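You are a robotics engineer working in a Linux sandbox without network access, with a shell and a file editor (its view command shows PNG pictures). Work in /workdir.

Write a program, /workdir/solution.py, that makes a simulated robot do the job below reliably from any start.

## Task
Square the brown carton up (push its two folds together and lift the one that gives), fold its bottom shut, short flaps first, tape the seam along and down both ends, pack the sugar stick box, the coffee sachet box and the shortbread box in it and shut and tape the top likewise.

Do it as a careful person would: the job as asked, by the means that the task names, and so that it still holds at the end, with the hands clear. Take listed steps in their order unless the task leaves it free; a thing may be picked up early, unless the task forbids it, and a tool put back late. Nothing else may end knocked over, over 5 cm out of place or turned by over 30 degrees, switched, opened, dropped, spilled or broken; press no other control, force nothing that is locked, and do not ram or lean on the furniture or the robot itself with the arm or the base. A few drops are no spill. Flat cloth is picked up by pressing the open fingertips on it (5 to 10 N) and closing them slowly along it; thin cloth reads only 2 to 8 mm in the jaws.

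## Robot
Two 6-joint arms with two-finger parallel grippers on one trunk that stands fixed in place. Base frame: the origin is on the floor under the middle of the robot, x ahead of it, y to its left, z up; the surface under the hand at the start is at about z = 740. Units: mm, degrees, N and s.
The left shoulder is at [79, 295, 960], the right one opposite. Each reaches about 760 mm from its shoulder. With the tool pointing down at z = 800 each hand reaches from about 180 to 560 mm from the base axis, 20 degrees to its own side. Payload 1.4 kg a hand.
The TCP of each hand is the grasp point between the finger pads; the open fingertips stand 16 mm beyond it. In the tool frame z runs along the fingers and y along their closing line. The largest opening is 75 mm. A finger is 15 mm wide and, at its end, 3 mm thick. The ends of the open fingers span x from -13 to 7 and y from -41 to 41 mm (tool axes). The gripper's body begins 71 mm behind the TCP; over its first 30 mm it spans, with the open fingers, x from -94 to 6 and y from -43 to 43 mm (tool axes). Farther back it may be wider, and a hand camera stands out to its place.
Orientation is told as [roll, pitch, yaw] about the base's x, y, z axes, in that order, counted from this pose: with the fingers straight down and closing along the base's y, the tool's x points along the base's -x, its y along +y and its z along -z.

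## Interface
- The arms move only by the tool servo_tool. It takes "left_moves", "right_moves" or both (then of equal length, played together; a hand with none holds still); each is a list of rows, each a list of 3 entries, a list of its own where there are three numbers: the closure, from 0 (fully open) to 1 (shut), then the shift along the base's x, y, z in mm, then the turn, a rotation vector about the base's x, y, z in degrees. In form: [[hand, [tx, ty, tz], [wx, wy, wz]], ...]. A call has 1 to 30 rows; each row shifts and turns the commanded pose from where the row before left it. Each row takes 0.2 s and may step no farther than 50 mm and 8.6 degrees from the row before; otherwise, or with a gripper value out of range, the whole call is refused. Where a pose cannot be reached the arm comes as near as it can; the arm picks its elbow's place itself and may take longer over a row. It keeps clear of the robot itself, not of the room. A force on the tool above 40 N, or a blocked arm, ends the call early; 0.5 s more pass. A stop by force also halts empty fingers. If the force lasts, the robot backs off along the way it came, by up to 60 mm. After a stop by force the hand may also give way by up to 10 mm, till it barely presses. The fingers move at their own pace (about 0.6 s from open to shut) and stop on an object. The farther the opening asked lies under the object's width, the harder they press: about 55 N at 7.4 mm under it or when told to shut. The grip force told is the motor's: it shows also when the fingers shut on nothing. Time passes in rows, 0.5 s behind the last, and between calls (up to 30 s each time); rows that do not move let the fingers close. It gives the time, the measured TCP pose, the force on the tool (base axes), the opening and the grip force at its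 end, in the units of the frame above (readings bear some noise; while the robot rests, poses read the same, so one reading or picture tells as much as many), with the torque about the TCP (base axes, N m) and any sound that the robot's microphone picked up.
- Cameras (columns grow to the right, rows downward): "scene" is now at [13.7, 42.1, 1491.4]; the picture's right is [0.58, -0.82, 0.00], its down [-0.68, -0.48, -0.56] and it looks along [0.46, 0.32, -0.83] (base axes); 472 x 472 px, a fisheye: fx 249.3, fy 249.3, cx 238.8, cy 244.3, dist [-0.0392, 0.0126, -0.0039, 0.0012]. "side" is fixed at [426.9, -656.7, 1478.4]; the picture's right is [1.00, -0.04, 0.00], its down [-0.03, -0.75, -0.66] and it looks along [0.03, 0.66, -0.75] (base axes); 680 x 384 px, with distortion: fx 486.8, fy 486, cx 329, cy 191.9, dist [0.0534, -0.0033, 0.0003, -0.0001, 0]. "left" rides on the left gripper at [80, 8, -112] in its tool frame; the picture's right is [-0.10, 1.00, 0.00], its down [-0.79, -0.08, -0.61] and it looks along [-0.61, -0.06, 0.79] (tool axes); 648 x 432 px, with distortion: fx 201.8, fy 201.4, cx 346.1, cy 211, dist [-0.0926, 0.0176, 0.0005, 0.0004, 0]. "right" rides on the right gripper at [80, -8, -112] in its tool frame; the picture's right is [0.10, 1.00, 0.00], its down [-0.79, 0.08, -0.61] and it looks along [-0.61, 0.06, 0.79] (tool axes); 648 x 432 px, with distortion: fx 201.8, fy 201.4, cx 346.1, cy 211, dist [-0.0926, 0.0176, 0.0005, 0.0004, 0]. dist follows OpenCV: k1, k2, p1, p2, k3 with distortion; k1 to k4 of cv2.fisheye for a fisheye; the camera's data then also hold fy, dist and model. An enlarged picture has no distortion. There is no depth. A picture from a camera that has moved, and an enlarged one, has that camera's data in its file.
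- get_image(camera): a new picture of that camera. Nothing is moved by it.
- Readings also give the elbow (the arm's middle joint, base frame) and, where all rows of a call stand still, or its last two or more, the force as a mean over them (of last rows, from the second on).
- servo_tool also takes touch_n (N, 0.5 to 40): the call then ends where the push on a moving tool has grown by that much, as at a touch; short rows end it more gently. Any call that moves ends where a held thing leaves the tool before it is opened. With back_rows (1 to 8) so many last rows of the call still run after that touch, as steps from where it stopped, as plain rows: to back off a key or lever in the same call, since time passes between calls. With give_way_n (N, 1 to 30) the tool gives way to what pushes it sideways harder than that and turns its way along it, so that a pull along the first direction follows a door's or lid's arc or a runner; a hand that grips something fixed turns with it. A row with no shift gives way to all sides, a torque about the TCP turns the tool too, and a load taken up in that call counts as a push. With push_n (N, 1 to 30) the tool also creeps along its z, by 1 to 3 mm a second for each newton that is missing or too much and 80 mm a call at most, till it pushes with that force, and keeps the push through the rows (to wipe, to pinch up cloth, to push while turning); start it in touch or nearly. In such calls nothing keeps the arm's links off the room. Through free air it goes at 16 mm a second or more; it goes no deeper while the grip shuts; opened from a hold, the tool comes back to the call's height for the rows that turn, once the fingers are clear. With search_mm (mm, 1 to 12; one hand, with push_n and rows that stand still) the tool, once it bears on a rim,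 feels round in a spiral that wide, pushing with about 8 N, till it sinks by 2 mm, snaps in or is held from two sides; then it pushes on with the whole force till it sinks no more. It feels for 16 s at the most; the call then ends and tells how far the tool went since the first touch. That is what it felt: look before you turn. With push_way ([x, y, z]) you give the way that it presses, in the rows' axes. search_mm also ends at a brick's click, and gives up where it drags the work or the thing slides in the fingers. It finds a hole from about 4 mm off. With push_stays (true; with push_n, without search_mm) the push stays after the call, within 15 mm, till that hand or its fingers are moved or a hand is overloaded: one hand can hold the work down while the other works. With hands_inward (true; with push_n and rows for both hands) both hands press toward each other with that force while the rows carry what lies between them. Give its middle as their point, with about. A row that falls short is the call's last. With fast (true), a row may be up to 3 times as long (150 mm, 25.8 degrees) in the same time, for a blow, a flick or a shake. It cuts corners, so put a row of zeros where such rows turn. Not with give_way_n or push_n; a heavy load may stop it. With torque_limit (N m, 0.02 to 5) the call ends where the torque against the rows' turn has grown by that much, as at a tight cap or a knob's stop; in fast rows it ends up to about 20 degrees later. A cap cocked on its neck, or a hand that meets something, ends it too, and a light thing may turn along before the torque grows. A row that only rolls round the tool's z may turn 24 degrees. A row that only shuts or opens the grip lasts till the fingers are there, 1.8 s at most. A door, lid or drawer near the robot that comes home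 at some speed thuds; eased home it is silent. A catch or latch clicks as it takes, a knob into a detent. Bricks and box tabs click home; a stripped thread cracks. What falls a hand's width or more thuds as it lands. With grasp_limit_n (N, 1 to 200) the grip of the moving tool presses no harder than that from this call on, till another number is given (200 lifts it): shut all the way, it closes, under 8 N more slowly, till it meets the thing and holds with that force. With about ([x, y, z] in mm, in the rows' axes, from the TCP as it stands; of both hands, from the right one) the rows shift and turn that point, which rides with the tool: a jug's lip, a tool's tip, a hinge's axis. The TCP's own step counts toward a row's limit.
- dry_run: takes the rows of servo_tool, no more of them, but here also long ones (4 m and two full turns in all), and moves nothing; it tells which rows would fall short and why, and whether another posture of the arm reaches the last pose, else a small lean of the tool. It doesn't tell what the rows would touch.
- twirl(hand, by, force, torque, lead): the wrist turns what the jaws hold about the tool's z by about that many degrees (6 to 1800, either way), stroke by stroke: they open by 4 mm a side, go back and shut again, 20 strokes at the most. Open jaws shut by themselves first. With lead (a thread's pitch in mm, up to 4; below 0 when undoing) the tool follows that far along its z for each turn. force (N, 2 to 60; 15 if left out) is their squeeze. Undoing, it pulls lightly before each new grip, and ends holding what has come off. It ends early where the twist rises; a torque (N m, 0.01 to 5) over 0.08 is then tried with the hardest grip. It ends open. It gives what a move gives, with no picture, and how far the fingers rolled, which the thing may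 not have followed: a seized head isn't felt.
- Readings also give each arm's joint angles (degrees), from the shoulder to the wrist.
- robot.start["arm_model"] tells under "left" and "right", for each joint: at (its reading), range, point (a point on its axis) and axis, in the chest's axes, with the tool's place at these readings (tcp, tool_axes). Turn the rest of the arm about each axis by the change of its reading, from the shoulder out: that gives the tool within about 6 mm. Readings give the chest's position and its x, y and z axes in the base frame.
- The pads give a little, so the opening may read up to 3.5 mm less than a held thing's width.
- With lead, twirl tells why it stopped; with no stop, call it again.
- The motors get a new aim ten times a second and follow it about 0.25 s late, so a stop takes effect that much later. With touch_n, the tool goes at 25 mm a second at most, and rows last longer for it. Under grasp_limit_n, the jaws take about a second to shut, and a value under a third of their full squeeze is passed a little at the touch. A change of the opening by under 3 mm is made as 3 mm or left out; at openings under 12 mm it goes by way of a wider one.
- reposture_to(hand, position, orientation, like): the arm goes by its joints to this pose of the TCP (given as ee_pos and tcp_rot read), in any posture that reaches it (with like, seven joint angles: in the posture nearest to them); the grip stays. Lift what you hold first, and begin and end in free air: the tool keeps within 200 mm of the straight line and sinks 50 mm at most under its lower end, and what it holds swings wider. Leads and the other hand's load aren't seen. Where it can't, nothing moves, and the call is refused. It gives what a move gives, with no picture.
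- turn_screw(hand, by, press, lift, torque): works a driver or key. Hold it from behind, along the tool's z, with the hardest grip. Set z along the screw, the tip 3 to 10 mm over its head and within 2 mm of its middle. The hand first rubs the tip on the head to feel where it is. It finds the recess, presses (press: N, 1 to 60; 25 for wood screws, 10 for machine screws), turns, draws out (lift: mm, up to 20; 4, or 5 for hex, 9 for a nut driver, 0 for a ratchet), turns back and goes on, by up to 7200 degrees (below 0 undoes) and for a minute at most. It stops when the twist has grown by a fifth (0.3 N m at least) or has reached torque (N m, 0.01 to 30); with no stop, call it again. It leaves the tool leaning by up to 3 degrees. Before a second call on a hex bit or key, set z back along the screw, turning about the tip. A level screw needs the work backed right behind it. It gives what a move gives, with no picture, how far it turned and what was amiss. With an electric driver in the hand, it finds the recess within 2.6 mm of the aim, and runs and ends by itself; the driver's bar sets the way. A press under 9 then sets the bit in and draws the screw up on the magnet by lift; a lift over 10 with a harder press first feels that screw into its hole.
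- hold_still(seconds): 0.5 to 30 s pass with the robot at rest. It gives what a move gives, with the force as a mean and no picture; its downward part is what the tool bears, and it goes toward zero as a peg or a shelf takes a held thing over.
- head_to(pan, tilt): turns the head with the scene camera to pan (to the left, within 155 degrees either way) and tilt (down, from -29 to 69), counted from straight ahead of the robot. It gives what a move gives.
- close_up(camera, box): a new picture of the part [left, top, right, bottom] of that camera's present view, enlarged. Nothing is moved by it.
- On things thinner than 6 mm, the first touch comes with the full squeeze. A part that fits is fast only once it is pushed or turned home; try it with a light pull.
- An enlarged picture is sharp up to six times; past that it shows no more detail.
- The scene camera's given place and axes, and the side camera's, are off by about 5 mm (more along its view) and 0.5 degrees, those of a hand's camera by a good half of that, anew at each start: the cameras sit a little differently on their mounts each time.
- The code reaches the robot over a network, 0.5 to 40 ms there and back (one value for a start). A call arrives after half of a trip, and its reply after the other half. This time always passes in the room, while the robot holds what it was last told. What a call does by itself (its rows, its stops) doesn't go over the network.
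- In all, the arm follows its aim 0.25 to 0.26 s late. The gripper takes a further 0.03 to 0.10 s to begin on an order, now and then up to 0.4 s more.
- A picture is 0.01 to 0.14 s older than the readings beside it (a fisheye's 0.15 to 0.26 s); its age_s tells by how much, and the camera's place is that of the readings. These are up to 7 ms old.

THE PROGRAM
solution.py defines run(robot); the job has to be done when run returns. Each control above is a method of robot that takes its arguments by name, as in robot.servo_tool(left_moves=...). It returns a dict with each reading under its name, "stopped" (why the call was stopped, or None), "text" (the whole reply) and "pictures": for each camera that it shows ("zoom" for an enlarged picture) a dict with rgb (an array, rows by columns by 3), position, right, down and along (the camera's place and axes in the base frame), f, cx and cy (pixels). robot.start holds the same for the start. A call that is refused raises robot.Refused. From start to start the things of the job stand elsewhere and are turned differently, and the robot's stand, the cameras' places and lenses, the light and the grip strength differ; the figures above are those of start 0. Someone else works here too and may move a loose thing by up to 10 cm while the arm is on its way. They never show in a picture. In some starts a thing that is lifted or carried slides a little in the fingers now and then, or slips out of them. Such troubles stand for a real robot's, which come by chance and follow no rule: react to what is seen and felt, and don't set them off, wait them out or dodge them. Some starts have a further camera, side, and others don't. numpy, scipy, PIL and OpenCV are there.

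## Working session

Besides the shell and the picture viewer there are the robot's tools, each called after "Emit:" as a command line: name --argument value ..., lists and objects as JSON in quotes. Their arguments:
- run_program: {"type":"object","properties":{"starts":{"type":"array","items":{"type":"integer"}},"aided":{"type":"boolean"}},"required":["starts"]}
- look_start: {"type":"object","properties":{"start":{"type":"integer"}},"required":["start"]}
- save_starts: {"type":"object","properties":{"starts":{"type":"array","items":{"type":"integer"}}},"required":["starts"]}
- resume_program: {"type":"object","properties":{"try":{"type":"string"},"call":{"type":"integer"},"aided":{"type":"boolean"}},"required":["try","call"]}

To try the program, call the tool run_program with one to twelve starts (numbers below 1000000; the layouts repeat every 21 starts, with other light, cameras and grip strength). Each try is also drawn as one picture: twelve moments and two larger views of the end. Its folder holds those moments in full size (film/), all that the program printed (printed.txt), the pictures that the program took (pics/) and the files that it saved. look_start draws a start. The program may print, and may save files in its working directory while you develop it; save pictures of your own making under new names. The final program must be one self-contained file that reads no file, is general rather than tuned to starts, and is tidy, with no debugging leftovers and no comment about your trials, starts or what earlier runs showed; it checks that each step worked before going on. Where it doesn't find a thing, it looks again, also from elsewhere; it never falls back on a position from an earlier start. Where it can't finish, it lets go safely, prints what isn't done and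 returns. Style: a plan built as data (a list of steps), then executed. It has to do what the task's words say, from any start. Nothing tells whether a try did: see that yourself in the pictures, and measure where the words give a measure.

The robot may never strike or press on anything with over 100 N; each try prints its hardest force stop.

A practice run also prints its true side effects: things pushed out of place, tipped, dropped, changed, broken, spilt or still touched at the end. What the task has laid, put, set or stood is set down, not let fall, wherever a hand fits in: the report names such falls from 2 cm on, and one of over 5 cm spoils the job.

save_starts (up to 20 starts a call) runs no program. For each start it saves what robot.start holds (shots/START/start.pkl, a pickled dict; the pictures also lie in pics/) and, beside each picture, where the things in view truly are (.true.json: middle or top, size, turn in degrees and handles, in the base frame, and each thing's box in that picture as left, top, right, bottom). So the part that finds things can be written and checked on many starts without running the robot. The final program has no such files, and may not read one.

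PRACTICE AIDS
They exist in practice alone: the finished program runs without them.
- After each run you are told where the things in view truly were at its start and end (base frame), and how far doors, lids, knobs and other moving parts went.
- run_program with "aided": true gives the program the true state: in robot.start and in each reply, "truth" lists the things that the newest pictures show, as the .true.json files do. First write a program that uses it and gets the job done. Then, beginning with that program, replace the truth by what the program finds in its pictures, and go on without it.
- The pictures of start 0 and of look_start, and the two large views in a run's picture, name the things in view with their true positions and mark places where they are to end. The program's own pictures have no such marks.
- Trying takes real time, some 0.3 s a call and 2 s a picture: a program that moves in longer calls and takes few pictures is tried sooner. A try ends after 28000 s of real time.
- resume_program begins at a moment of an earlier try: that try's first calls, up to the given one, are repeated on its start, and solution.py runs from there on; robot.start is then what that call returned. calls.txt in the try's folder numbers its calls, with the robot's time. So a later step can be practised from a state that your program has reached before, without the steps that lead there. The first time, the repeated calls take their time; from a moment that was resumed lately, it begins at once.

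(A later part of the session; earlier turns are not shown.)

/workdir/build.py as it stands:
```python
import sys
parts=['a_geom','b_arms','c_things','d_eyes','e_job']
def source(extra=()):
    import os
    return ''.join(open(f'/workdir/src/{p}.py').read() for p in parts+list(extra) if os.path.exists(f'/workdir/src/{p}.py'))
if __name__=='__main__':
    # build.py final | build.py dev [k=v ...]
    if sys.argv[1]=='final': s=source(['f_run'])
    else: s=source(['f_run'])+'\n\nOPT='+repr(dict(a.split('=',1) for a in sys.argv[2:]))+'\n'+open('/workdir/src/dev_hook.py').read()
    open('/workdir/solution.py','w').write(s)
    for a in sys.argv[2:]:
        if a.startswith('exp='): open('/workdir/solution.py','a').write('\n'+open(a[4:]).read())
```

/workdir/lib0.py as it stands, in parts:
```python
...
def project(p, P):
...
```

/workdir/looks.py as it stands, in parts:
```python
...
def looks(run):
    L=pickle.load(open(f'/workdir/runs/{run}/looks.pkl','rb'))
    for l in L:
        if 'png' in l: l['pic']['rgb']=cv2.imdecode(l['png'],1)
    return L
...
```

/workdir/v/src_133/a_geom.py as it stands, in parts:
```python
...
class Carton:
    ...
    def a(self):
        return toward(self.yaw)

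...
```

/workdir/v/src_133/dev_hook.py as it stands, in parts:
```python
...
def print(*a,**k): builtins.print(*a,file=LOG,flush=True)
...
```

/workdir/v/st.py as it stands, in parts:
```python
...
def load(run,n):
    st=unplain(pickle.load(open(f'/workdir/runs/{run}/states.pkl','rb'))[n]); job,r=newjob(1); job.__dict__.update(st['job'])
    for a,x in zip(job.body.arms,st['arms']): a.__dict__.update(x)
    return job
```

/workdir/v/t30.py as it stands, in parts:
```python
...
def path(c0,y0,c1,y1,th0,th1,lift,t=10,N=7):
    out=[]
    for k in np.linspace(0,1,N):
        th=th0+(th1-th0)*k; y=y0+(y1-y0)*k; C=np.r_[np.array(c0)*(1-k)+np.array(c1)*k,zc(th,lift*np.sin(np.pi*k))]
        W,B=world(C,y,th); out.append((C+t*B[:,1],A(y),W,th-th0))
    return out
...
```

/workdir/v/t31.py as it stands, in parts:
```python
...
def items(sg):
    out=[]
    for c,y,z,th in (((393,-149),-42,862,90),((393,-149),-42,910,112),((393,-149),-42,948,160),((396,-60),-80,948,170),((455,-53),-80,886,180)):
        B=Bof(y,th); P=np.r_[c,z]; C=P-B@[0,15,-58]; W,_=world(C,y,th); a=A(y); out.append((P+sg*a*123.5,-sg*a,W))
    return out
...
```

```bash
cd /workdir; grep -h "see .* room" runs/*/log.txt | sed 's/.*room//' | sort | uniq -c | sort -k2 -n | head -70; ls runs | tail -5; sed -n 80,140p dry2.py
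```

```text
      1  180.0 534.0 [(array([ 630., -230.]), np.float64(480.0))]
      1  188.0 546.0 [(array([ 750., -160.]), np.float64(460.0))]
      1  192.0 554.0 [(array([ 640., -235.]), np.float64(490.0))]
      1  192.0 598.0 [(array([810., -30.]), np.float64(480.0))]
      2  192.0 594.0 [(array([780., -30.]), np.float64(440.0))]
      2  192.0 598.0 [(array([790., -25.]), np.float64(450.0))]
      1  232.0 606.0 [(array([820.,  30.]), np.float64(480.0))]
      1  240.0 498.0 [(array([ 780., -280.]), np.float64(440.0))]
      1  240.0 498.0 [(array([740., -90.]), np.float64(460.0))]
      1  240.0 502.0 [(array([ 810., -115.]), np.float64(450.0))]
      1  240.0 502.0 [(array([ 810., -120.]), np.float64(440.0))]
      1  240.0 502.0 [(array([ 820., -130.]), np.float64(480.0))]
      1  240.0 502.0 [(array([ 820., -195.]), np.float64(470.0))]
      1  240.0 602.0 [(array([ 770., -170.]), np.float64(460.0))]
      1  240.0 602.0 [(array([ 770., -170.]), np.float64(480.0))]
      1  240.0 602.0 [(array([ 770., -175.]), np.float64(470.0))]
      1  240.0 602.0 [(array([ 780., -110.]), np.float64(440.0))]
      1  240.0 602.0 [(array([ 780., -120.]), np.float64(440.0))]
      1  240.0 602.0 [(array([830., -95.]), np.float64(470.0))]
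      2  240.0 450.0 [(array([ 830., -160.]), np.float64(440.0))]
      2  240.0 602.0 [(array([800., -85.]), np.float64(450.0))]
      2  240.0 602.0 [(array([800., -90.]), np.float64(440.0))]
      2  240.0 606.0 [(array([780.,  15.]), np.float64(470.0))]
      3  240.0 602.0 [(array([ 780., -115.]), np.float64(450.0))]
      4  240.0 502.0 [(array([ 830., -135.]), np.float64(490.0))]
      1  244.0 450.0 [(array([ 850., -265.]), np.float64(430.0))]
      1  244.0 502.0 [(array([ 790., -305.]), np.float64(490.0))]
      2  244.0 450.0 [(array([ 840., -265.]), np.float64(430.0))]
      3  244.0 598.0 [(array([740., -40.]), np.float64(440.0))]
      1  284.0 606.0 [(array([ 870., -100.]), np.float64(440.0))]
      1  288.0 602.0 [(array([ 870., -105.]), np.float64(470.0))]
      2  288.0 606.0 [(array([ 870., -100.]), np.float64(460.0))]
      3  288.0 606.0 [(array([ 870., -100.]), np.float64(440.0))]
      5  288.0 606.0 [(array([ 870., -105.]), np.float64(470.0))]
      1  292.0 454.0 [(array([ 840., -215.]), np.float64(470.0))]
      1  292.0 502.0 [(array([ 840., -135.]), np.float64(470.0))]
      2  292.0 450.0 [(array([ 810., -285.]), np.float64(450.0))]
      1  340.0 402.0 [(array([ 930., -205.]), np.float64(430.0))]
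      1  340.0 450.0 [(array([ 920., -300.]), np.float64(440.0))]
      1  340.0 450.0 [(array([ 930., -295.]), np.float64(430.0))]
      1  340.0 450.0 [(array([640., 225.]), np.float64(70.0))]
      1  340.0 450.0 [(array([650., 210.]), np.float64(40.0))]
      1  340.0 454.0 [(array([ 930., -295.]), np.float64(450.0))]
      2  340.0 402.0 [(array([ 930., -210.]), np.float64(420.0))]
      1  344.0 402.0 [(array([ 930., -205.]), np.float64(410.0))]
134_start35
134_start40
135_start35
136_start35
137_start35
                G=s.right.load; P=cur[s.right].p+G[:,:3]@cur[s.right].R.T; L=cur[s.left]
                worst['gun']=min(worst['gun'],(round((cKDTree(np.concatenate(list(geo.hand('left',L.p,L.R,75*(1-L.grip)).values()))).query(P)[0]-G[:,3]).min()),))
                pl=s.left.chain(s.left.joints(L))[2]; Q=np.r_[np.linspace(pl[1],pl[2],15),np.linspace(pl[2],pl[3],15)]
                worst['handle']=min(worst['handle'],(round((cKDTree(Q).query(P)[0]-G[:,3]).min()-36),))
    LOG.append((where,worst,hit)); _move(s,paths,**k)
REAL=(Body.measured,Body.opening); Body.move=move; Body.holding={}
Body.measured=lambda s,a:a.pose.relaxed() if a.pose else Pose(np.array(s.reading[a.side+'_ee_pos'],float),DOWN,0)
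def opening(s,a):
    f=sys._getframe(1).f_code.co_name
    return {'shut_on_flap':2.8,'take_gun':21.8,'take_box':50,'bend':2.8,'idle':2.8 if a.aim and a.aim.grip==1 else 75}.get(f,75)
Body.opening=opening
JOB=[None]
Body.resync=lambda s,a,g,f=Body.resync: f(s,a,g) if a.pose is None else None
_drag=Job.drag_nearer
def drag(job,name):
    P=[]; go=job.go
    def spy(arm,*p,**k): P.append(p[0].p+p[0].R@TIP); go(arm,*p,**k)
    job.go=spy; _drag(job,name); job.go=go; b=job.goods[name]; d=(P[-1]-P[0])*[1,1,0]; e=(P[0]-b.centre)*[1,1,0]; r=np.linalg.norm(e)
    w=np.exp(-np.linalg.norm(d)/60); e2=unit(unit(e)*w+unit(d)*(1-w)); c=P[-1]-e2*r
    job.goods[name]=on_table(c[0],c[1],heading(e2),b.size); print('    drag',name,b.centre[:2],'->',c[:2])
Job.drag_nearer=drag
_put=Job.put_box
def put(job,name,place,lean): print('    carry',name,job.box_in_hand[1].centre[:2],'->',place.centre[:2],round(heading(place.axes[:,0]))); _put(job,name,place,lean)
Job.put_box=put
def show():
    for w,x,hit in LOG:
        out=[f'{k}{v}' for k,v in x.items() if (v[0]>95 if k=='err' else v[0]<{'m':4,'gap':35,'body':5,'gun':20,'handle':25}[k])]
        if out or hit: print('   ',w,*out,hit or '')
    LOG.clear()
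def newjob(S):
    FakeEyes.S=S; r=Fake(); job=Job(r); JOB[0]=job; return job,r
def run(S,upto=99,quiet=False):
    job,r=newjob(S)
    for st in M.PLAN[:upto]:
        name=st.name
        try: st.action(job)
        except Trouble as e: show(); print(S,name,'TROUBLE',e); return
        show()
        if not quiet: print(S,name,'t=%.0f'%r.t)
if __name__=='__main__':
    for S in sys.argv[2:]: run(int(S),int(sys.argv[1]),len(sys.argv)>3)
```

```bash
cd /workdir; grep -l "see .* room 1[89]" runs/*/log.txt; ls shots/17/pics; python3 - <<'EOF'
import json,glob
for s in range(21):
    T={}
    for f in glob.glob(f'/workdir/shots/{s}/pics/*.true.json'):
        for t in json.load(open(f))['things']: T[t['name']]=t
    print(s,[(k,t.get('centre'),t.get('size'),t.get('yaw')) for k,t in T.items() if 'carton' not in k and 'box' not in k and 'gun' not in k])
EOF
```

```text
runs/109_start2/log.txt
runs/110_start2/log.txt
runs/111_start2/log.txt
runs/114_start2/log.txt
runs/127_start13/log.txt
runs/130_start17/log.txt
runs/133_start17/log.txt
runs/134_start23/log.txt
000_left.json
000_left.png
000_left.true.json
000_right.json
000_right.png
000_right.true.json
000_scene.json
000_scene.png
000_scene.true.json
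000_side.json
000_side.png
000_side.true.json
0 []
1 []
2 []
3 []
4 []
5 []
6 []
7 []
8 []
9 []
10 []
11 []
12 []
13 []
14 []
15 []
16 []
17 []
18 []
19 []
20 []
```

View /workdir/shots/17/pics/000_scene.png

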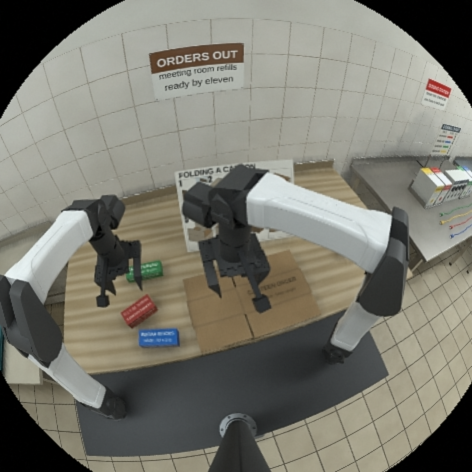

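```bash
cd /workdir; ls runs/133_start17 runs/133_start17/film; python3 - <<'EOF'
from PIL import Image
import glob
fs=sorted(glob.glob('/workdir/runs/133_start17/film/*'))
ims=[Image.open('/workdir/shots/17/pics/000_side.png').convert('RGB')]+[Image.open(f).convert('RGB') for f in (fs[4],fs[5],fs[9])]
W=Image.new('RGB',(1360,900))
for i,im in enumerate(ims):
    im=im.resize((680,int(680*im.height/im.width))); W.paste(im,((i%2)*680,(i//2)*450))
W.save('/workdir/v/a.png')
EOF
```

```text
runs/133_start17:
cal_left.pkl
cal_right.pkl
calls.txt
film
film.png
log.txt
looks.pkl
pics
printed.txt
solution.py
states.pkl
track.txt

runs/133_start17/film:
00_0s.png
01_33s.png
02_75s.png
03_120s.png
04_174s.png
05_264s.png
06_383s.png
07_544s.png
08_742s.png
09_868s.png
10_1030s.png
11_1189s.png
```

View /workdir/v/a.png

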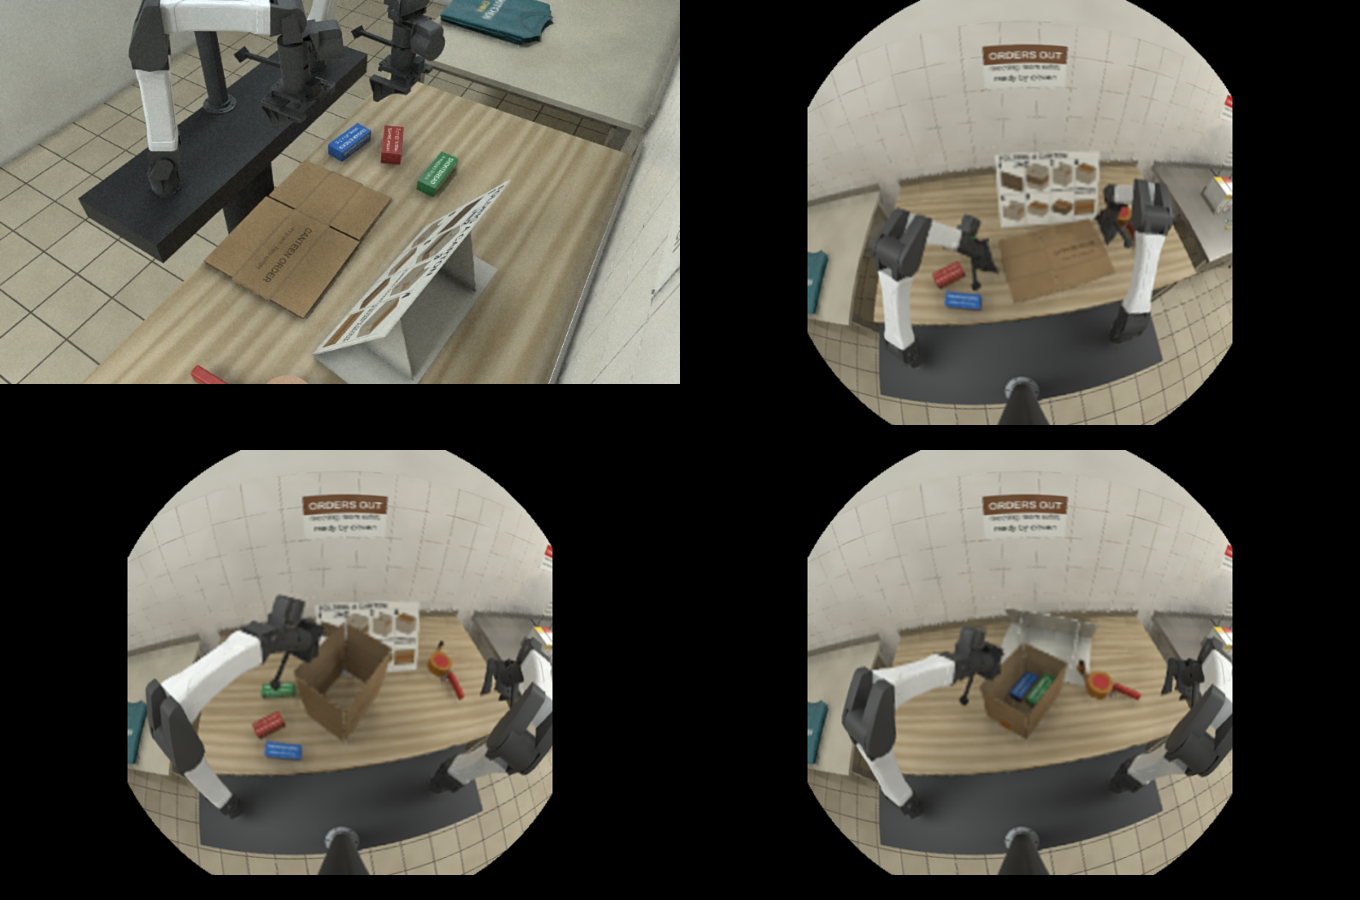

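```bash
cd /workdir; python3 - <<'EOF'
from PIL import Image
import glob
fs=sorted(glob.glob('/workdir/runs/133_start17/film/*'))
W=Image.new('RGB',(1500,1000))
for i,f in enumerate(fs[6:12]):
    im=Image.open(f).convert('RGB'); w,h=im.size; print(im.size)
    im=im.crop((w*.33,h*.25,w*.7,h*.75)).resize((500,500),Image.LANCZOS); W.paste(im,((i%3)*500,(i//3)*500))
W.save('/workdir/v/a.png')
EOF
cat runs/133_start17/log.txt | head -70; cat runs/133_start17/printed.txt
```

```text
(640, 400)
(640, 400)
(640, 400)
(640, 400)
(640, 400)
(640, 400)
   see 9 calibrate [0.7 1.8 0.3] [-0.28, 0.06, -0.2]
   see 10 room 192.0 554.0 [(array([ 640., -235.]), np.float64(490.0))]
0 #13 t=13 look round: (337,-158) yaw -89 tip 90 al 2   
   hand left 12 0.95 [ 0.4 -0.   0.3 -1.1  0.5 -2.4] [4. 3. 4. 4. 2. 3. 3. 4. 4. 6. 3. 3.]
1 #56 t=65 calibrate the left hand: (337,-158) yaw -89 tip 90 al 2   
   hand right 7 0.92 [ 0.2 -0.7  0.8 -2.2 -0.5  0.3] [5. 4. 4. 8. 5. 5. 7.]
2 #87 t=131 calibrate the right hand: (337,-158) yaw -89 tip 90 al 2   
3 #88 t=131 set the goods ready: (337,-158) yaw -89 tip 90 al 2   
4 #99 t=159 slide the carton into place: (412,-197) yaw -83 tip 90 al 2   
5 #122 t=239 square the carton up: (394,-70) yaw -84 tip 90 al 94   
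6 #134 t=275 stand the carton bottom up: (426,-78) yaw -44   
   see 144 gun err [-4.3  6.7 -0.7]
7 #144 t=290 lay the tape gun ready: (426,-77) yaw -44   
   bend 0 22 2.7 [ 1. -0.  2.] 1.0
   push 0 146 [-10, -11, -8, -8, -8, -8, -6, -5, -4, -3, 0, 2, -1]
8 #179 t=363 fold the left bottom flap: (433,-76) yaw -43 l87 r21  
   bend 22 10 2.7 [-2.  3.  2.] 1.0
   push 10 98 [-11, -17, -12, -10, -7, -2, -4, 1]
   bend 0 32 2.7 [-1. -0.  2.] 2.0
   bend 32 66 2.7 [ 2. -0.  3.] 2.0
   bend 66 38 2.7 [ 0. -0. -0.] 1.0
9 #203 t=425 fold the right bottom flap: (434,-79) yaw -43 l87 r85 f35  
   push 36 90 [-6, -10, -9, -9, -6]
   bend 0 66 2.9 [-3. -6.  0.] 2.0
   bend 66 38 2.7 [-2. -6. -0.] 1.0
10 #222 t=465 fold the long bottom flaps: (436,-86) yaw -37 l90 r90 f90 b37  
   push 36 90 [-8, -12, -10, -11, -2]
   tips -3.1 -3.3
11 #235 t=484 hold the bottom shut: (436,-87) yaw -37 l90 r90 f90 b90  
   see 249 roller seen-read [-8.7 -5.7  4.1] turn [-2.1  1.9  0.1] err [-3.8 -3.2  0.7]
12 #250 t=521 take the tape gun to the bottom: (436,-87) yaw -37 l90 r90 f90 b90  
13 #283 t=594 tape the bottom: (442,-92) yaw -35 l90 r90 f90 b90  rrrrrrrrrrrrrrrrrr snap
14 #289 t=616 lay the tape gun beside the bottom: (442,-92) yaw -35 l90 r90 f90 b90  
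   tint [19. 19. 19. 19. 18. 19. 19. 19. 19. 18. 19. 19. 19. 19. 19. 19. 19. 19. 19. 19. 19. 19. 20. 17. 15. 15. 15. 15.]
15 #291 t=616 see that the bottom is taped: (442,-92) yaw -35 l90 r90 f90 b90  
16 #304 t=654 tip the carton over: (459,-82) yaw -47 tip 90   
17 #316 t=687 stand the carton top up: (428,-59) yaw -42   
   inside sugar stick box 0.0
   see 326 carton (421,-59) yaw -42  TRUE (428,-59) yaw -42 
   inside sugar stick box 0.88
18 #338 t=728 pack the sugar stick box: (428,-59) yaw -42  [ 52.5  38.1 -27.8] yaw 0 tilt 0 
   inside coffee sachet box 0.0
FAILED pack the coffee sachet box: the left hand has not got the coffee sachet box | 347 (428,-59) yaw -42 
Could not pack the coffee sachet box: the left hand has not got the coffee sachet box.
   inside coffee sachet box 0.0
   see 358 goods  cof moved [ 56.9 -47.2]
   see 378 carton (421,-59) yaw -42  TRUE (428,-59) yaw -42 
   inside coffee sachet box 0.53
19 #390 t=817 pack the coffee sachet box: (426,-60) yaw -42  [ 54.4 -37.7 -25.8] yaw 0 tilt 0 
   inside shortbread box 0.0
   see 400 carton (419,-60) yaw -41  TRUE (426,-60) yaw -42 
   inside shortbread box 0.76
20 #411 t=852 pack the shortbread box: (426,-61) yaw -42  [ 50.6 -35.1  11.2] yaw 0 tilt 0 
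21 #412 t=852 lay the tape gun ready: (426,-61) yaw -42   
   see 416 carton (419,-60) yaw -42  TRUE (426,-61) yaw -42 
   see 421 carton (439,-80) yaw -42  TRUE (446,-80) yaw -43 
   bend 0 22 2.7 [2. 1. 5.] 1.0
   push 0 146 [-11, -15, -9, -9, -8, -7, -6, -3, -1, -3, -2, -1, 2]
22 #445 t=918 fold the left top flap: (444,-74) yaw -44 l87 r22  
   bend 22 10 2.7 [-1.  3.  6.] 1.0
   push 10 98 [-12, -17, -12, -13, -7, -3, -5, -3]
   bend 0 32 2.7 [ 2. -0.  1.] 2.0
   bend 32 66 2.9 [ 4. -0.  1.] 2.0
   bend 66 38 2.7 [ 4. -0. -0.] 1.0
23 #469 t=982 fold the right top flap: (442,-74) yaw -41 l87 r88 f36  
   push 36 90 [-5, -8, -6, -3, 1]
   bend 0 66 2.7 [-3. -2. -1.] 1.0
   bend 66 38 2.7 [-3. -5. -2.] 0.0
24 #488 t=1021 fold the long top flaps: (438,-85) yaw -36 l90 r90 f90 b37  
   push 36 90 [-9, -12, -12, -12, -1]
1 troubles | The carton is packed and taped. | stops 0
```

View /workdir/v/a.png

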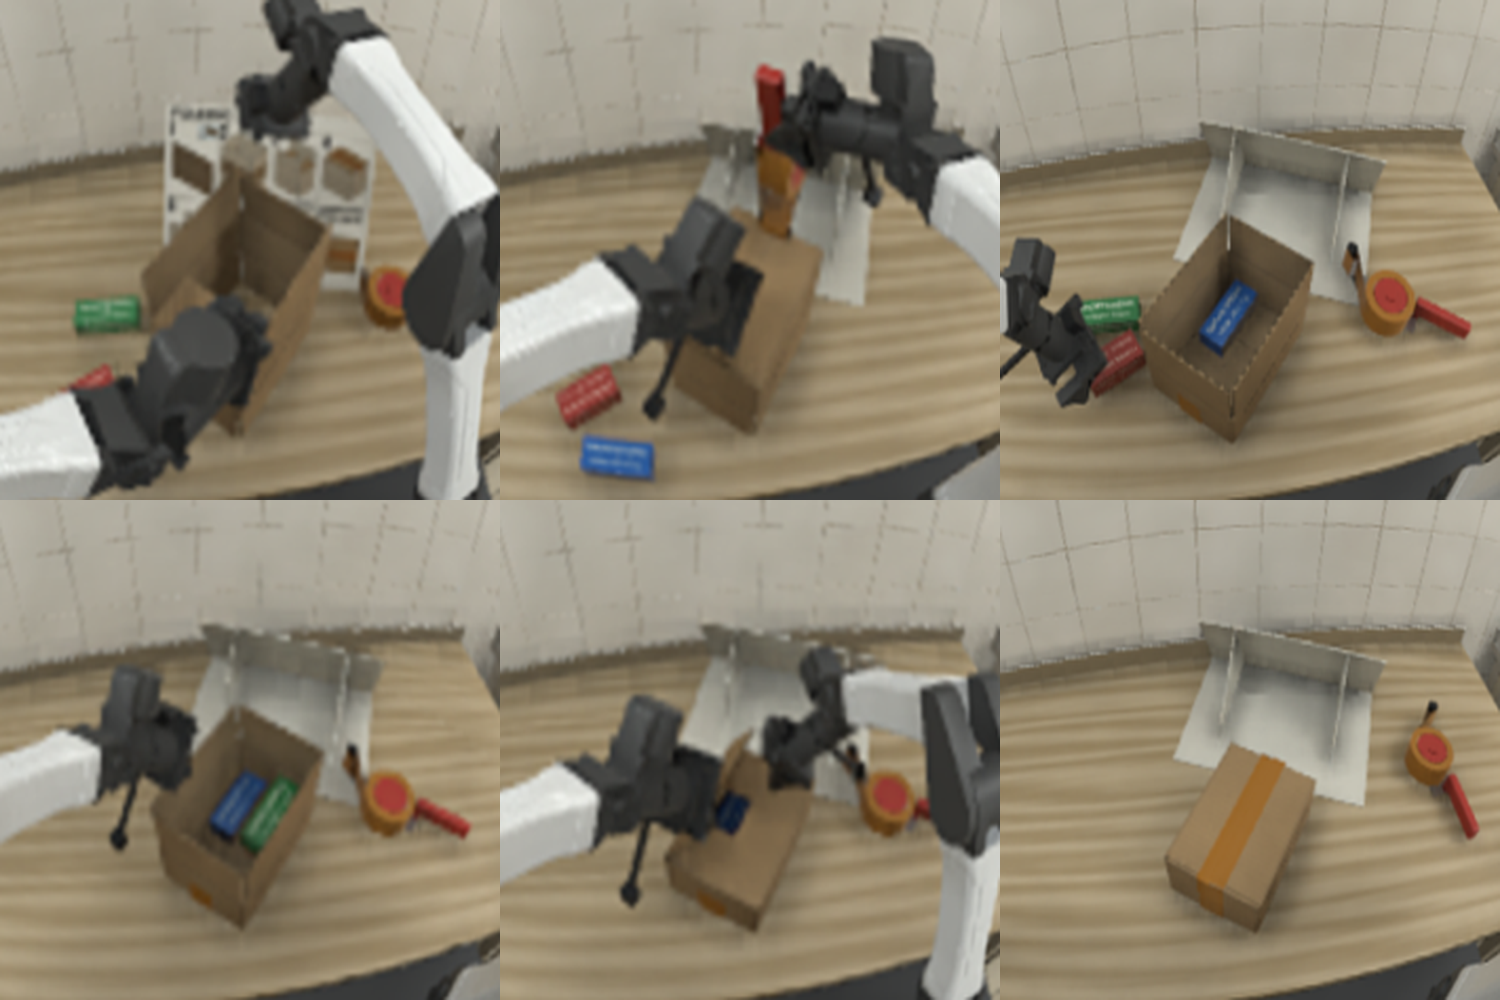

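```bash
cd /workdir; ls runs | awk -F_ '$1>=125' | tr '\n' ' '; python3 - <<'EOF'
from PIL import Image,ImageDraw
import glob,os
runs=[r for r in sorted(glob.glob('/workdir/runs/1[23]*'),key=lambda r:int(os.path.basename(r).split('_')[0])) if int(os.path.basename(r).split('_')[0])>=125 and glob.glob(r+'/film/11_*') and int(glob.glob(r+'/film/11_*')[0].split('_')[-1][:-5])>900]
print(len(runs))
W=Image.new('RGB',(8*220,((len(runs)+7)//8)*240))
for i,r in enumerate(runs):
    im=Image.open(glob.glob(r+'/film/11_*')[0]).convert('RGB'); w,h=im.size
    im=im.crop((w*.33,h*.15,w*.72,h*.75)).resize((220,220),Image.LANCZOS); W.paste(im,((i%8)*220,(i//8)*240+20)); ImageDraw.Draw(W).text(((i%8)*220,(i//8)*240+4),os.path.basename(r))
W.save('/workdir/v/a.png')
EOF
```

```text
125_start10 125_start11 125_start12 126_start11 127_start10 127_start11 127_start12 127_start13 127_start14 127_start4 128_start11 129_start11 130_start11 130_start12 130_start14 130_start15 130_start16 130_start17 131_start12 132_start12 133_start12 133_start14 133_start17 133_start18 133_start19 133_start20 134_start21 134_start23 134_start26 134_start27 134_start35 134_start40 135_start35 136_start35 137_start35 23
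```

View /workdir/v/a.png

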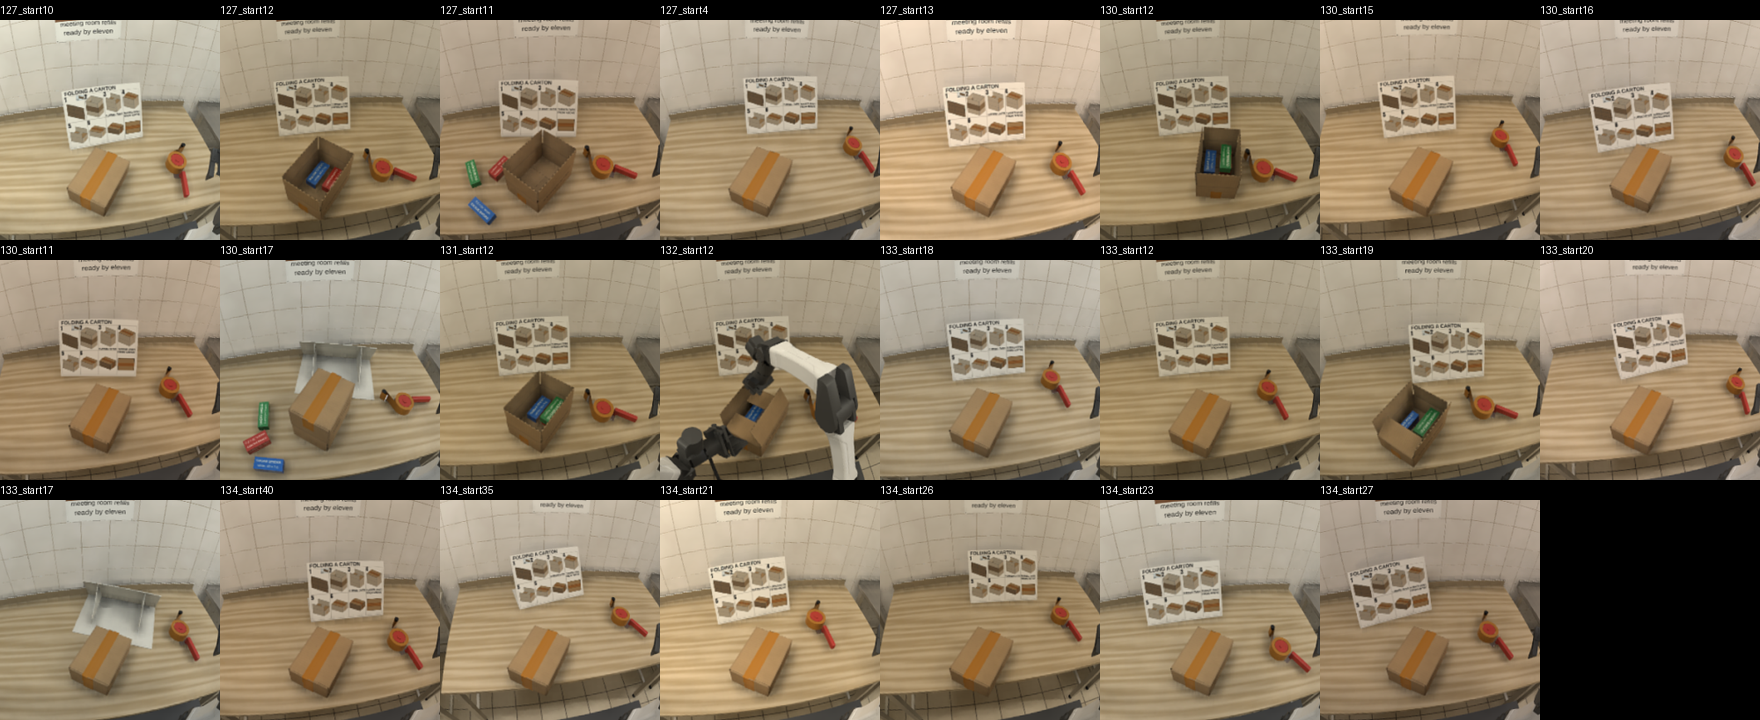

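```bash
cd /workdir; python3 - <<'EOF'
from PIL import Image
im=Image.open('shots/17/pics/000_side.png').convert('RGB').crop((290,160,540,384)).resize((1000,896),Image.LANCZOS)
import pickle,cv2,numpy as np
L=pickle.load(open('runs/133_start17/looks.pkl','rb'))
print([(l['n'],l['kind']) for l in L])
l=[l for l in L if l['kind']=='room'][0]; a=cv2.imdecode(l['png'],1); print(a.shape,l['pic'])
b=Image.fromarray(a)
W=Image.new('RGB',(1000+b.width,max(896,b.height))); W.paste(im,(0,0)); W.paste(b,(1000,0)); W.save('v/a.png')
EOF
cat lib0.py | head -40
```

```text
[(7, 'learn_wood'), (8, 'calibrate'), (9, 'calibrate'), (10, 'room'), (11, 'carton'), (12, 'goods'), (13, 'gun'), (14, 'carton'), (15, 'goods'), (16, 'gun'), (54, 'carton'), (55, 'goods'), (56, 'gun'), (57, 'carton'), (58, 'goods'), (59, 'gun'), (85, 'carton'), (86, 'goods'), (87, 'gun'), (88, 'goods'), (89, 'carton'), (90, 'carton'), (95, 'carton'), (99, 'carton'), (100, 'carton'), (103, 'carton'), (122, 'carton'), (123, 'carton'), (124, 'carton'), (127, 'carton'), (134, 'carton'), (135, 'gun'), (136, 'gun'), (138, 'gun'), (144, 'gun'), (145, 'carton'), (148, 'carton'), (154, 'carton'), (204, 'carton'), (206, 'carton'), (223, 'carton'), (236, 'gun'), (239, 'gun'), (248, 'carton'), (249, 'roller'), (268, 'carton'), (290, 'carton'), (291, 'bare_seam'), (292, 'carton'), (293, 'carton'), (297, 'carton'), (304, 'carton'), (305, 'carton'), (306, 'carton'), (309, 'carton'), (316, 'carton'), (317, 'carton'), (318, 'shows_inside'), (319, 'goods'), (320, 'goods'), (322, 'goods'), (326, 'carton'), (337, 'carton'), (338, 'shows_inside'), (339, 'carton'), (340, 'shows_inside'), (341, 'goods'), (342, 'goods'), (344, 'goods'), (356, 'carton'), (357, 'shows_inside'), (358, 'goods'), (359, 'goods'), (361, 'goods'), (371, 'goods'),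 (372, 'goods'), (374, 'goods'), (378, 'carton'), (389, 'carton'), (390, 'shows_inside'), (391, 'carton'), (392, 'shows_inside'), (393, 'goods'), (394, 'goods'), (396, 'goods'), (400, 'carton'), (410, 'carton'), (411, 'shows_inside'), (412, 'gun'), (413, 'carton'), (416, 'carton'), (421, 'carton'), (470, 'carton'), (472, 'carton'), (489, 'carton'), (503, 'gun'), (506, 'gun'), (514, 'carton'), (515, 'roller'), (538, 'carton'), (559, 'carton'), (560, 'bare_seam'), (561, 'gun'), (562, 'gun'), (564, 'gun'), (570, 'gun')]
(472, 472, 3) {'position': array([  30.5,  -10.7, 1496.7]), 'right': array([-0.1386, -0.9904,  0.    ]), 'down': array([-0.7802,  0.1092, -0.6159]), 'along': array([ 0.61  , -0.0853, -0.7878]), 'f': 163.7, 'cx': 350.8, 'cy': 120.7, 'age_s': 0.204}
import numpy as np, json, pickle, time, cv2
from scipy.spatial.transform import Rotation as Rot
def project(p, P):
    P=np.atleast_2d(np.asarray(P,float))-p['position']
    x,y,z=P@p['right'],P@p['down'],P@p['along']
    d=p.get('dist')
    if p.get('model')=='fisheye':
        r=np.hypot(x,y); th=np.arctan2(r,z); t2=th*th
        s=th*(1+d[0]*t2+d[1]*t2**2+d[2]*t2**3+d[3]*t2**4)/np.maximum(r,1e-9)
        u,v=x*s,y*s
    else:
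        u,v=x/z,y/z
        if d is not None:
            r2=u*u+v*v; k=1+d[0]*r2+d[1]*r2**2+d[4]*r2**3
            u,v=u*k+2*d[2]*u*v+d[3]*(r2+2*u*u), v*k+d[2]*(r2+2*v*v)+2*d[3]*u*v
    return np.c_[p['cx']+p['f']*u,p['cy']+p.get('fy',p['f'])*v]
def zoom_at(robot,cam,pic,P,half):
    u,v=project(pic,P)[0]
    h,w=pic['rgb'].shape[:2]
    hx=half*w/h
    return robot.close_up(camera=cam,box=[int(max(0,u-hx)),int(max(0,v-half)),int(min(w,u+hx)),int(min(h,v+half))])
```

View /workdir/v/a.png

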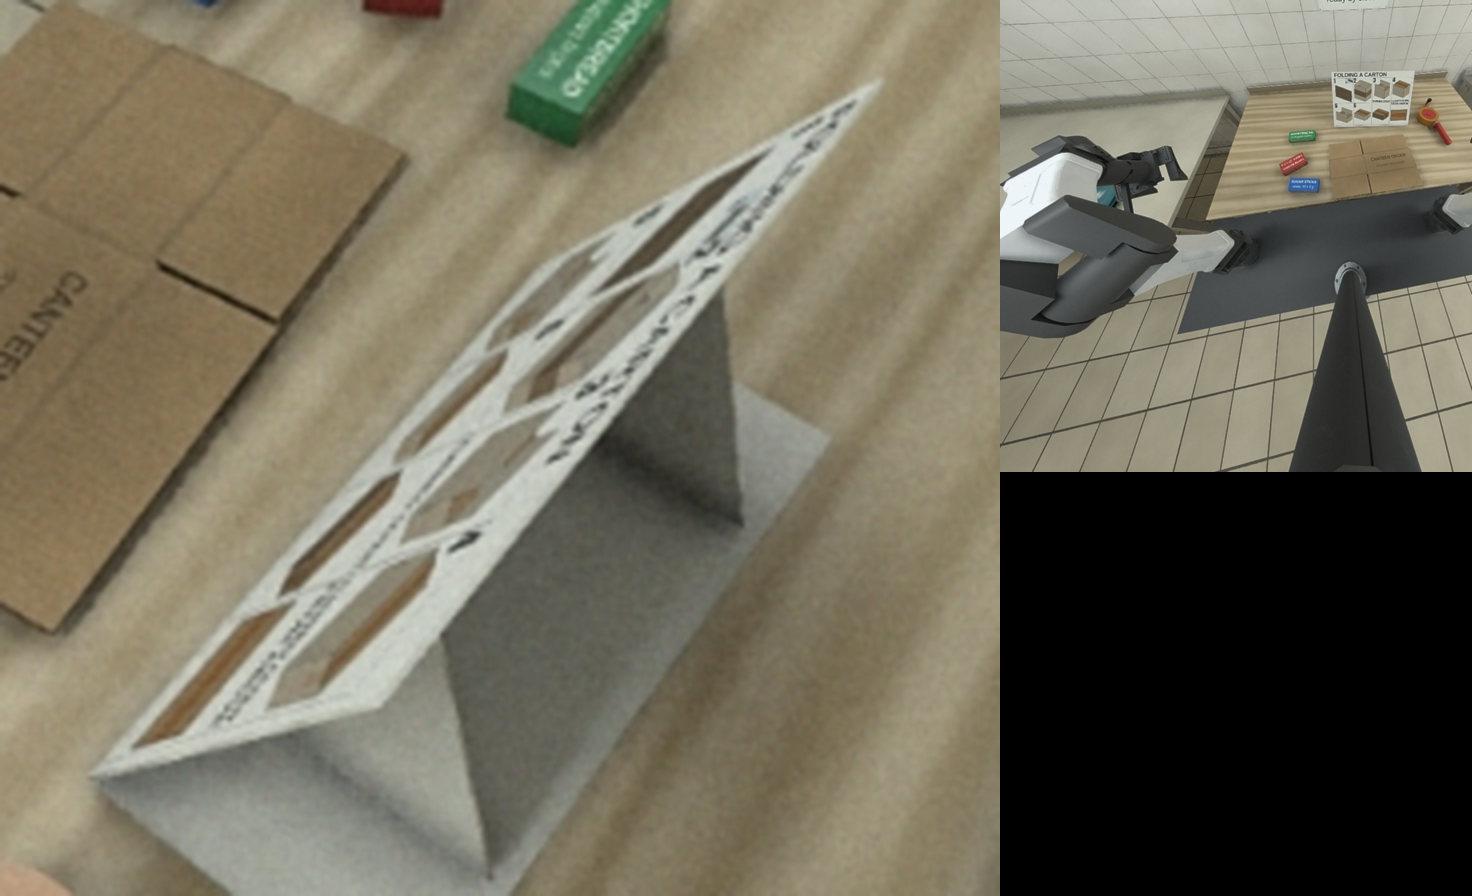

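```bash
cd /workdir; cat > /tmp/t.py <<'EOF'
import sys; sys.path.insert(0,'/workdir')
import pickle,cv2,numpy as np,json
from lib0 import project
from scipy.optimize import least_squares
np.set_printoptions(precision=0,suppress=True)
S=pickle.load(open('shots/17/start.pkl','rb'))['pictures']['side']
L=pickle.load(open('runs/133_start17/looks.pkl','rb'))
l=[l for l in L if l['kind']=='room'][0]
for nm,a,b in (('br',(313,354.25),(409,125)),('tr',(385,336.75),(414,71)),('tl',(510,180),(331,72)),('bl',(423.25,226.25),(334,127))):
    r=least_squares(lambda P:np.r_[project(S,P)[0]-a,project(l['pic'],P)[0]-b],[600,-200,800]); print(nm,r.x,r.fun)
print(least_squares(lambda P:project(S,[*P,740])[0]-(497.5,269.25),[600,-200]).x)
ims=[cv2.resize(cv2.imdecode(l['png'],1)[...,::-1],(380,380)) for l in L if l['n'] in(154,204,206,223,236,239,248,249,268,290)]
cv2.imwrite('v/a.png',np.vstack([np.hstack(ims[:5]),np.hstack(ims[5:])]))
EOF
python3 /tmp/t.py; sed -n 236,270p runs/133_start17/track.txt | cut -c1-230
```

```text
br [ 541. -409.  748.] [-1.  0. -1. -1.]
tr [ 689. -424. 1000.] [-0.  0. -0. -0.]
tl [ 735.   -7. 1005.] [-0.  0. -1. -1.]
bl [582.  10. 746.] [-0.  0. -0. -0.]
[776.  -8.]
236 close look<look<gun | (436,-87) yaw -37 l90 r90 f90 b90 | red[466,-436,770]55? sug[271,160,758]-99 cof[377,213,760]115 sho[530,179,757]-92 | l[362,-33,939]50 r[445,-174,1006]0
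237 servo travel<travel<approach | (436,-87) yaw -37 l90 r90 f90 b90 | red[467,-436,770]54 sug[271,160,758]-99 cof[377,213,760]115 sho[530,179,757]-92 | l[362,-33,939]50 r[445,-468,863]75
238 servo travel<travel<approach | (436,-87) yaw -37 l90 r90 f90 b90 | red[467,-436,770]54 sug[271,160,758]-99 cof[377,213,760]115 sho[530,179,757]-92 | l[362,-33,939]50 r[439,-493,849]75
239 close look<look<gun | (436,-87) yaw -37 l90 r90 f90 b90 | red[467,-436,770]54 sug[271,160,758]-99 cof[377,213,760]115 sho[530,179,757]-92 | l[362,-33,939]50 r[439,-493,849]75
240 servo take_gun<lift_gun | (436,-87) yaw -37 l90 r90 f90 b90 | red[467,-436,770]54 sug[271,160,758]-99 cof[377,213,760]115 sho[530,179,757]-92 | l[362,-33,939]50 r[451,-479,773]75
241 servo take_gun<lift_gun | (436,-87) yaw -37 l90 r90 f90 b90 | red[465,-434,770]53 sug[271,160,758]-99 cof[377,213,760]115 sho[530,179,757]-92 | l[362,-33,939]50 r[451,-478,773]22
242 servo lift_gun | (436,-87) yaw -37 l90 r90 f90 b90 | red[466,-437,849]52 sug[271,160,758]-99 cof[377,213,760]115 sho[530,179,757]-92 | l[362,-33,939]50 r[450,-481,853]22
243 servo travel<travel<lift_gun | (436,-87) yaw -37 l90 r90 f90 b90 | red[449,-257,1200]103 sug[271,160,758]-99 cof[377,213,760]115 sho[530,179,757]-92 | l[362,-33,939]50 r[447,-258,1244]22
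244 servo travel<travel<lift_gun | (436,-87) yaw -37 l90 r90 f90 b90 | red[417,-173,1290]-8 sug[271,160,758]-99 cof[377,213,760]115 sho[530,179,757]-92 | l[362,-33,939]50 r[384,-163,1311]22
245 servo travel<travel<lift_gun | (436,-87) yaw -37 l90 r90 f90 b90 | red[480,-180,1156]-29 sug[271,160,758]-99 cof[377,213,760]115 sho[530,179,757]-92 | l[362,-33,939]50 r[459,-166,1192]22
246 servo lift_gun | (436,-87) yaw -37 l90 r90 f90 b90 | red[482,-184,1090]-39 sug[271,160,758]-99 cof[377,213,760]115 sho[530,179,757]-92 | l[362,-33,939]50 r[464,-168,1127]22
247 hold_ stay<wait<lift_gun | (436,-87) yaw -37 l90 r90 f90 b90 | red[482,-184,1090]-39 sug[271,160,758]-99 cof[377,213,760]115 sho[530,179,757]-92 | l[362,-33,939]50 r[464,-168,1127]22
248 close look<look<carton | (436,-87) yaw -37 l90 r90 f90 b90 | red[482,-184,1090]-39 sug[271,160,758]-99 cof[377,213,760]115 sho[530,179,757]-92 | l[362,-33,939]50 r[464,-168,1127]22
249 close look<look<roller | (436,-87) yaw -37 l90 r90 f90 b90 | red[482,-184,1090]-39 sug[271,160,758]-99 cof[377,213,760]115 sho[530,179,757]-92 | l[362,-33,939]50 r[464,-168,1127]22
250 servo lift_gun | (436,-87) yaw -37 l90 r90 f90 b90 | red[647,-238,986]142 sug[271,160,758]-99 cof[377,213,760]115 sho[530,179,757]-92 | l[362,-33,939]50 r[649,-239,1037]22
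251 servo draw<bring_roller<tape_seam | (436,-87) yaw -37 l90 r90 f90 b90 | red[633,-230,982]141 sug[271,160,758]-99 cof[377,213,760]115 sho[530,179,757]-92 | l[362,-33,939]50 r[634,-228,1032]22
252 servo draw<bring_roller<tape_seam | (436,-87) yaw -37 l90 r90 f90 b90 | red[635,-230,989]140 sug[271,160,758]-99 cof[377,213,760]115 sho[530,179,757]-92 | l[362,-33,939]50 r[636,-229,1038]22
253 servo draw<bring_roller<tape_seam | (436,-87) yaw -37 l90 r90 f90 b90 | red[636,-230,988]140 sug[271,160,758]-99 cof[377,213,760]115 sho[530,179,757]-92 | l[362,-33,939]50 r[637,-229,1036]22
254 servo draw<bring_roller<tape_seam | (436,-87) yaw -37 l90 r90 f90 b90 | red[635,-227,987]141 sug[271,160,758]-99 cof[377,213,760]115 sho[530,179,757]-92 | l[362,-33,939]50 r[637,-225,1038]22
255 servo draw<tape_seam | (436,-87) yaw -37 l90 r90 f90 b90 | red[628,-221,990]141 sug[271,160,758]-99 cof[377,213,760]115 sho[530,179,757]-92 | l[362,-33,939]50 r[629,-218,1039]22
256 servo draw<tape_seam | (436,-86) yaw -37 l90 r90 f90 b90 | red[628,-220,999]141 sug[271,160,758]-99 cof[377,213,760]115 sho[530,179,757]-92 | l[362,-33,939]50 r[627,-217,1049]22 heard: rip
257 servo draw<tape_seam | (436,-86) yaw -37 l90 r90 f90 b90 | red[627,-221,985]140 sug[271,160,758]-99 cof[377,213,760]115 sho[530,179,757]-92 | l[362,-33,939]50 r[626,-217,1034]22
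258 servo draw<tape_seam | (436,-86) yaw -37 l90 r90 f90 b90 | red[626,-221,1000]140 sug[271,160,758]-99 cof[377,213,760]115 sho[530,179,757]-92 | l[362,-33,939]50 r[625,-218,1049]22
259 servo draw<tape_seam | (436,-86) yaw -37 l90 r90 f90 b90 | red[625,-221,1030]140 sug[271,160,758]-99 cof[377,213,760]115 sho[530,179,757]-92 | l[362,-33,939]50 r[623,-218,1080]22 heard: rip, rip
260 servo tape_seam | (436,-86) yaw -37 l90 r90 f90 b90 | red[598,-203,1058]145 sug[271,160,758]-99 cof[377,213,760]115 sho[530,179,757]-92 | l[362,-33,939]50 r[605,-205,1106]22 heard: rip
261 servo draw<bring_roller<tape_seam | (436,-86) yaw -37 l90 r90 f90 b90 | red[513,-156,1096]-38 sug[271,160,758]-99 cof[377,213,760]115 sho[530,179,757]-92 | l[362,-33,939]50 r[491,-137,1132]22
262 servo draw<bring_roller<tape_seam | (436,-86) yaw -37 l90 r90 f90 b90 | red[517,-153,1103]-37 sug[271,160,758]-99 cof[377,213,760]115 sho[530,179,757]-92 | l[362,-33,939]50 r[495,-133,1138]22
263 servo draw<tape_seam | (436,-86) yaw -37 l90 r90 f90 b90 | red[522,-151,1091]-37 sug[271,160,758]-99 cof[377,213,760]115 sho[530,179,757]-92 | l[363,-33,939]50 r[499,-132,1124]22
264 servo draw<tape_seam | (436,-86) yaw -37 l90 r90 f90 b90 | red[525,-150,1091]-35 sug[271,160,758]-99 cof[377,213,760]115 sho[530,179,757]-92 | l[363,-33,939]50 r[503,-134,1124]22
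265 servo draw<tape_seam | (436,-86) yaw -37 l90 r90 f90 b90 | red[511,-143,1091]-36 sug[271,160,758]-99 cof[377,213,760]115 sho[530,179,757]-92 | l[363,-33,939]50 r[487,-123,1123]22 heard: rip
266 servo draw<tape_seam | (436,-86) yaw -37 l90 r90 f90 b90 | red[472,-116,1090]-36 sug[271,160,758]-99 cof[377,213,760]115 sho[530,179,757]-92 | l[363,-33,939]50 r[449,-96,1122]22 heard: rip, rip
267 servo tape_seam | (435,-88) yaw -37 l90 r90 f90 b90 | red[472,-116,1090]-36 sug[271,160,758]-99 cof[377,213,760]115 sho[530,179,757]-92 | l[443,6,936]0 r[449,-96,1122]22
268 close look<look<carton | (435,-88) yaw -37 l90 r90 f90 b90 | red[472,-116,1090]-36 sug[271,160,758]-99 cof[377,213,760]115 sho[530,179,757]-92 | l[443,6,936]0 r[449,-96,1122]22
269 servo draw<tape_seam | (435,-88) yaw -37 l90 r90 f90 b90 | red[379,-52,1085]-36 sug[271,160,758]-99 cof[377,213,760]115 sho[530,179,757]-92 | l[443,5,936]0 r[352,-30,1108]22 heard: rip, rip, rip, rip
270 servo draw<tape_seam | (435,-88) yaw -37 l90 r90 f90 b90 | red[363,-41,1084]-36 sug[271,160,758]-99 cof[377,213,760]115 sho[530,179,757]-92 | l[443,5,936]0 r[336,-19,1106]22
```

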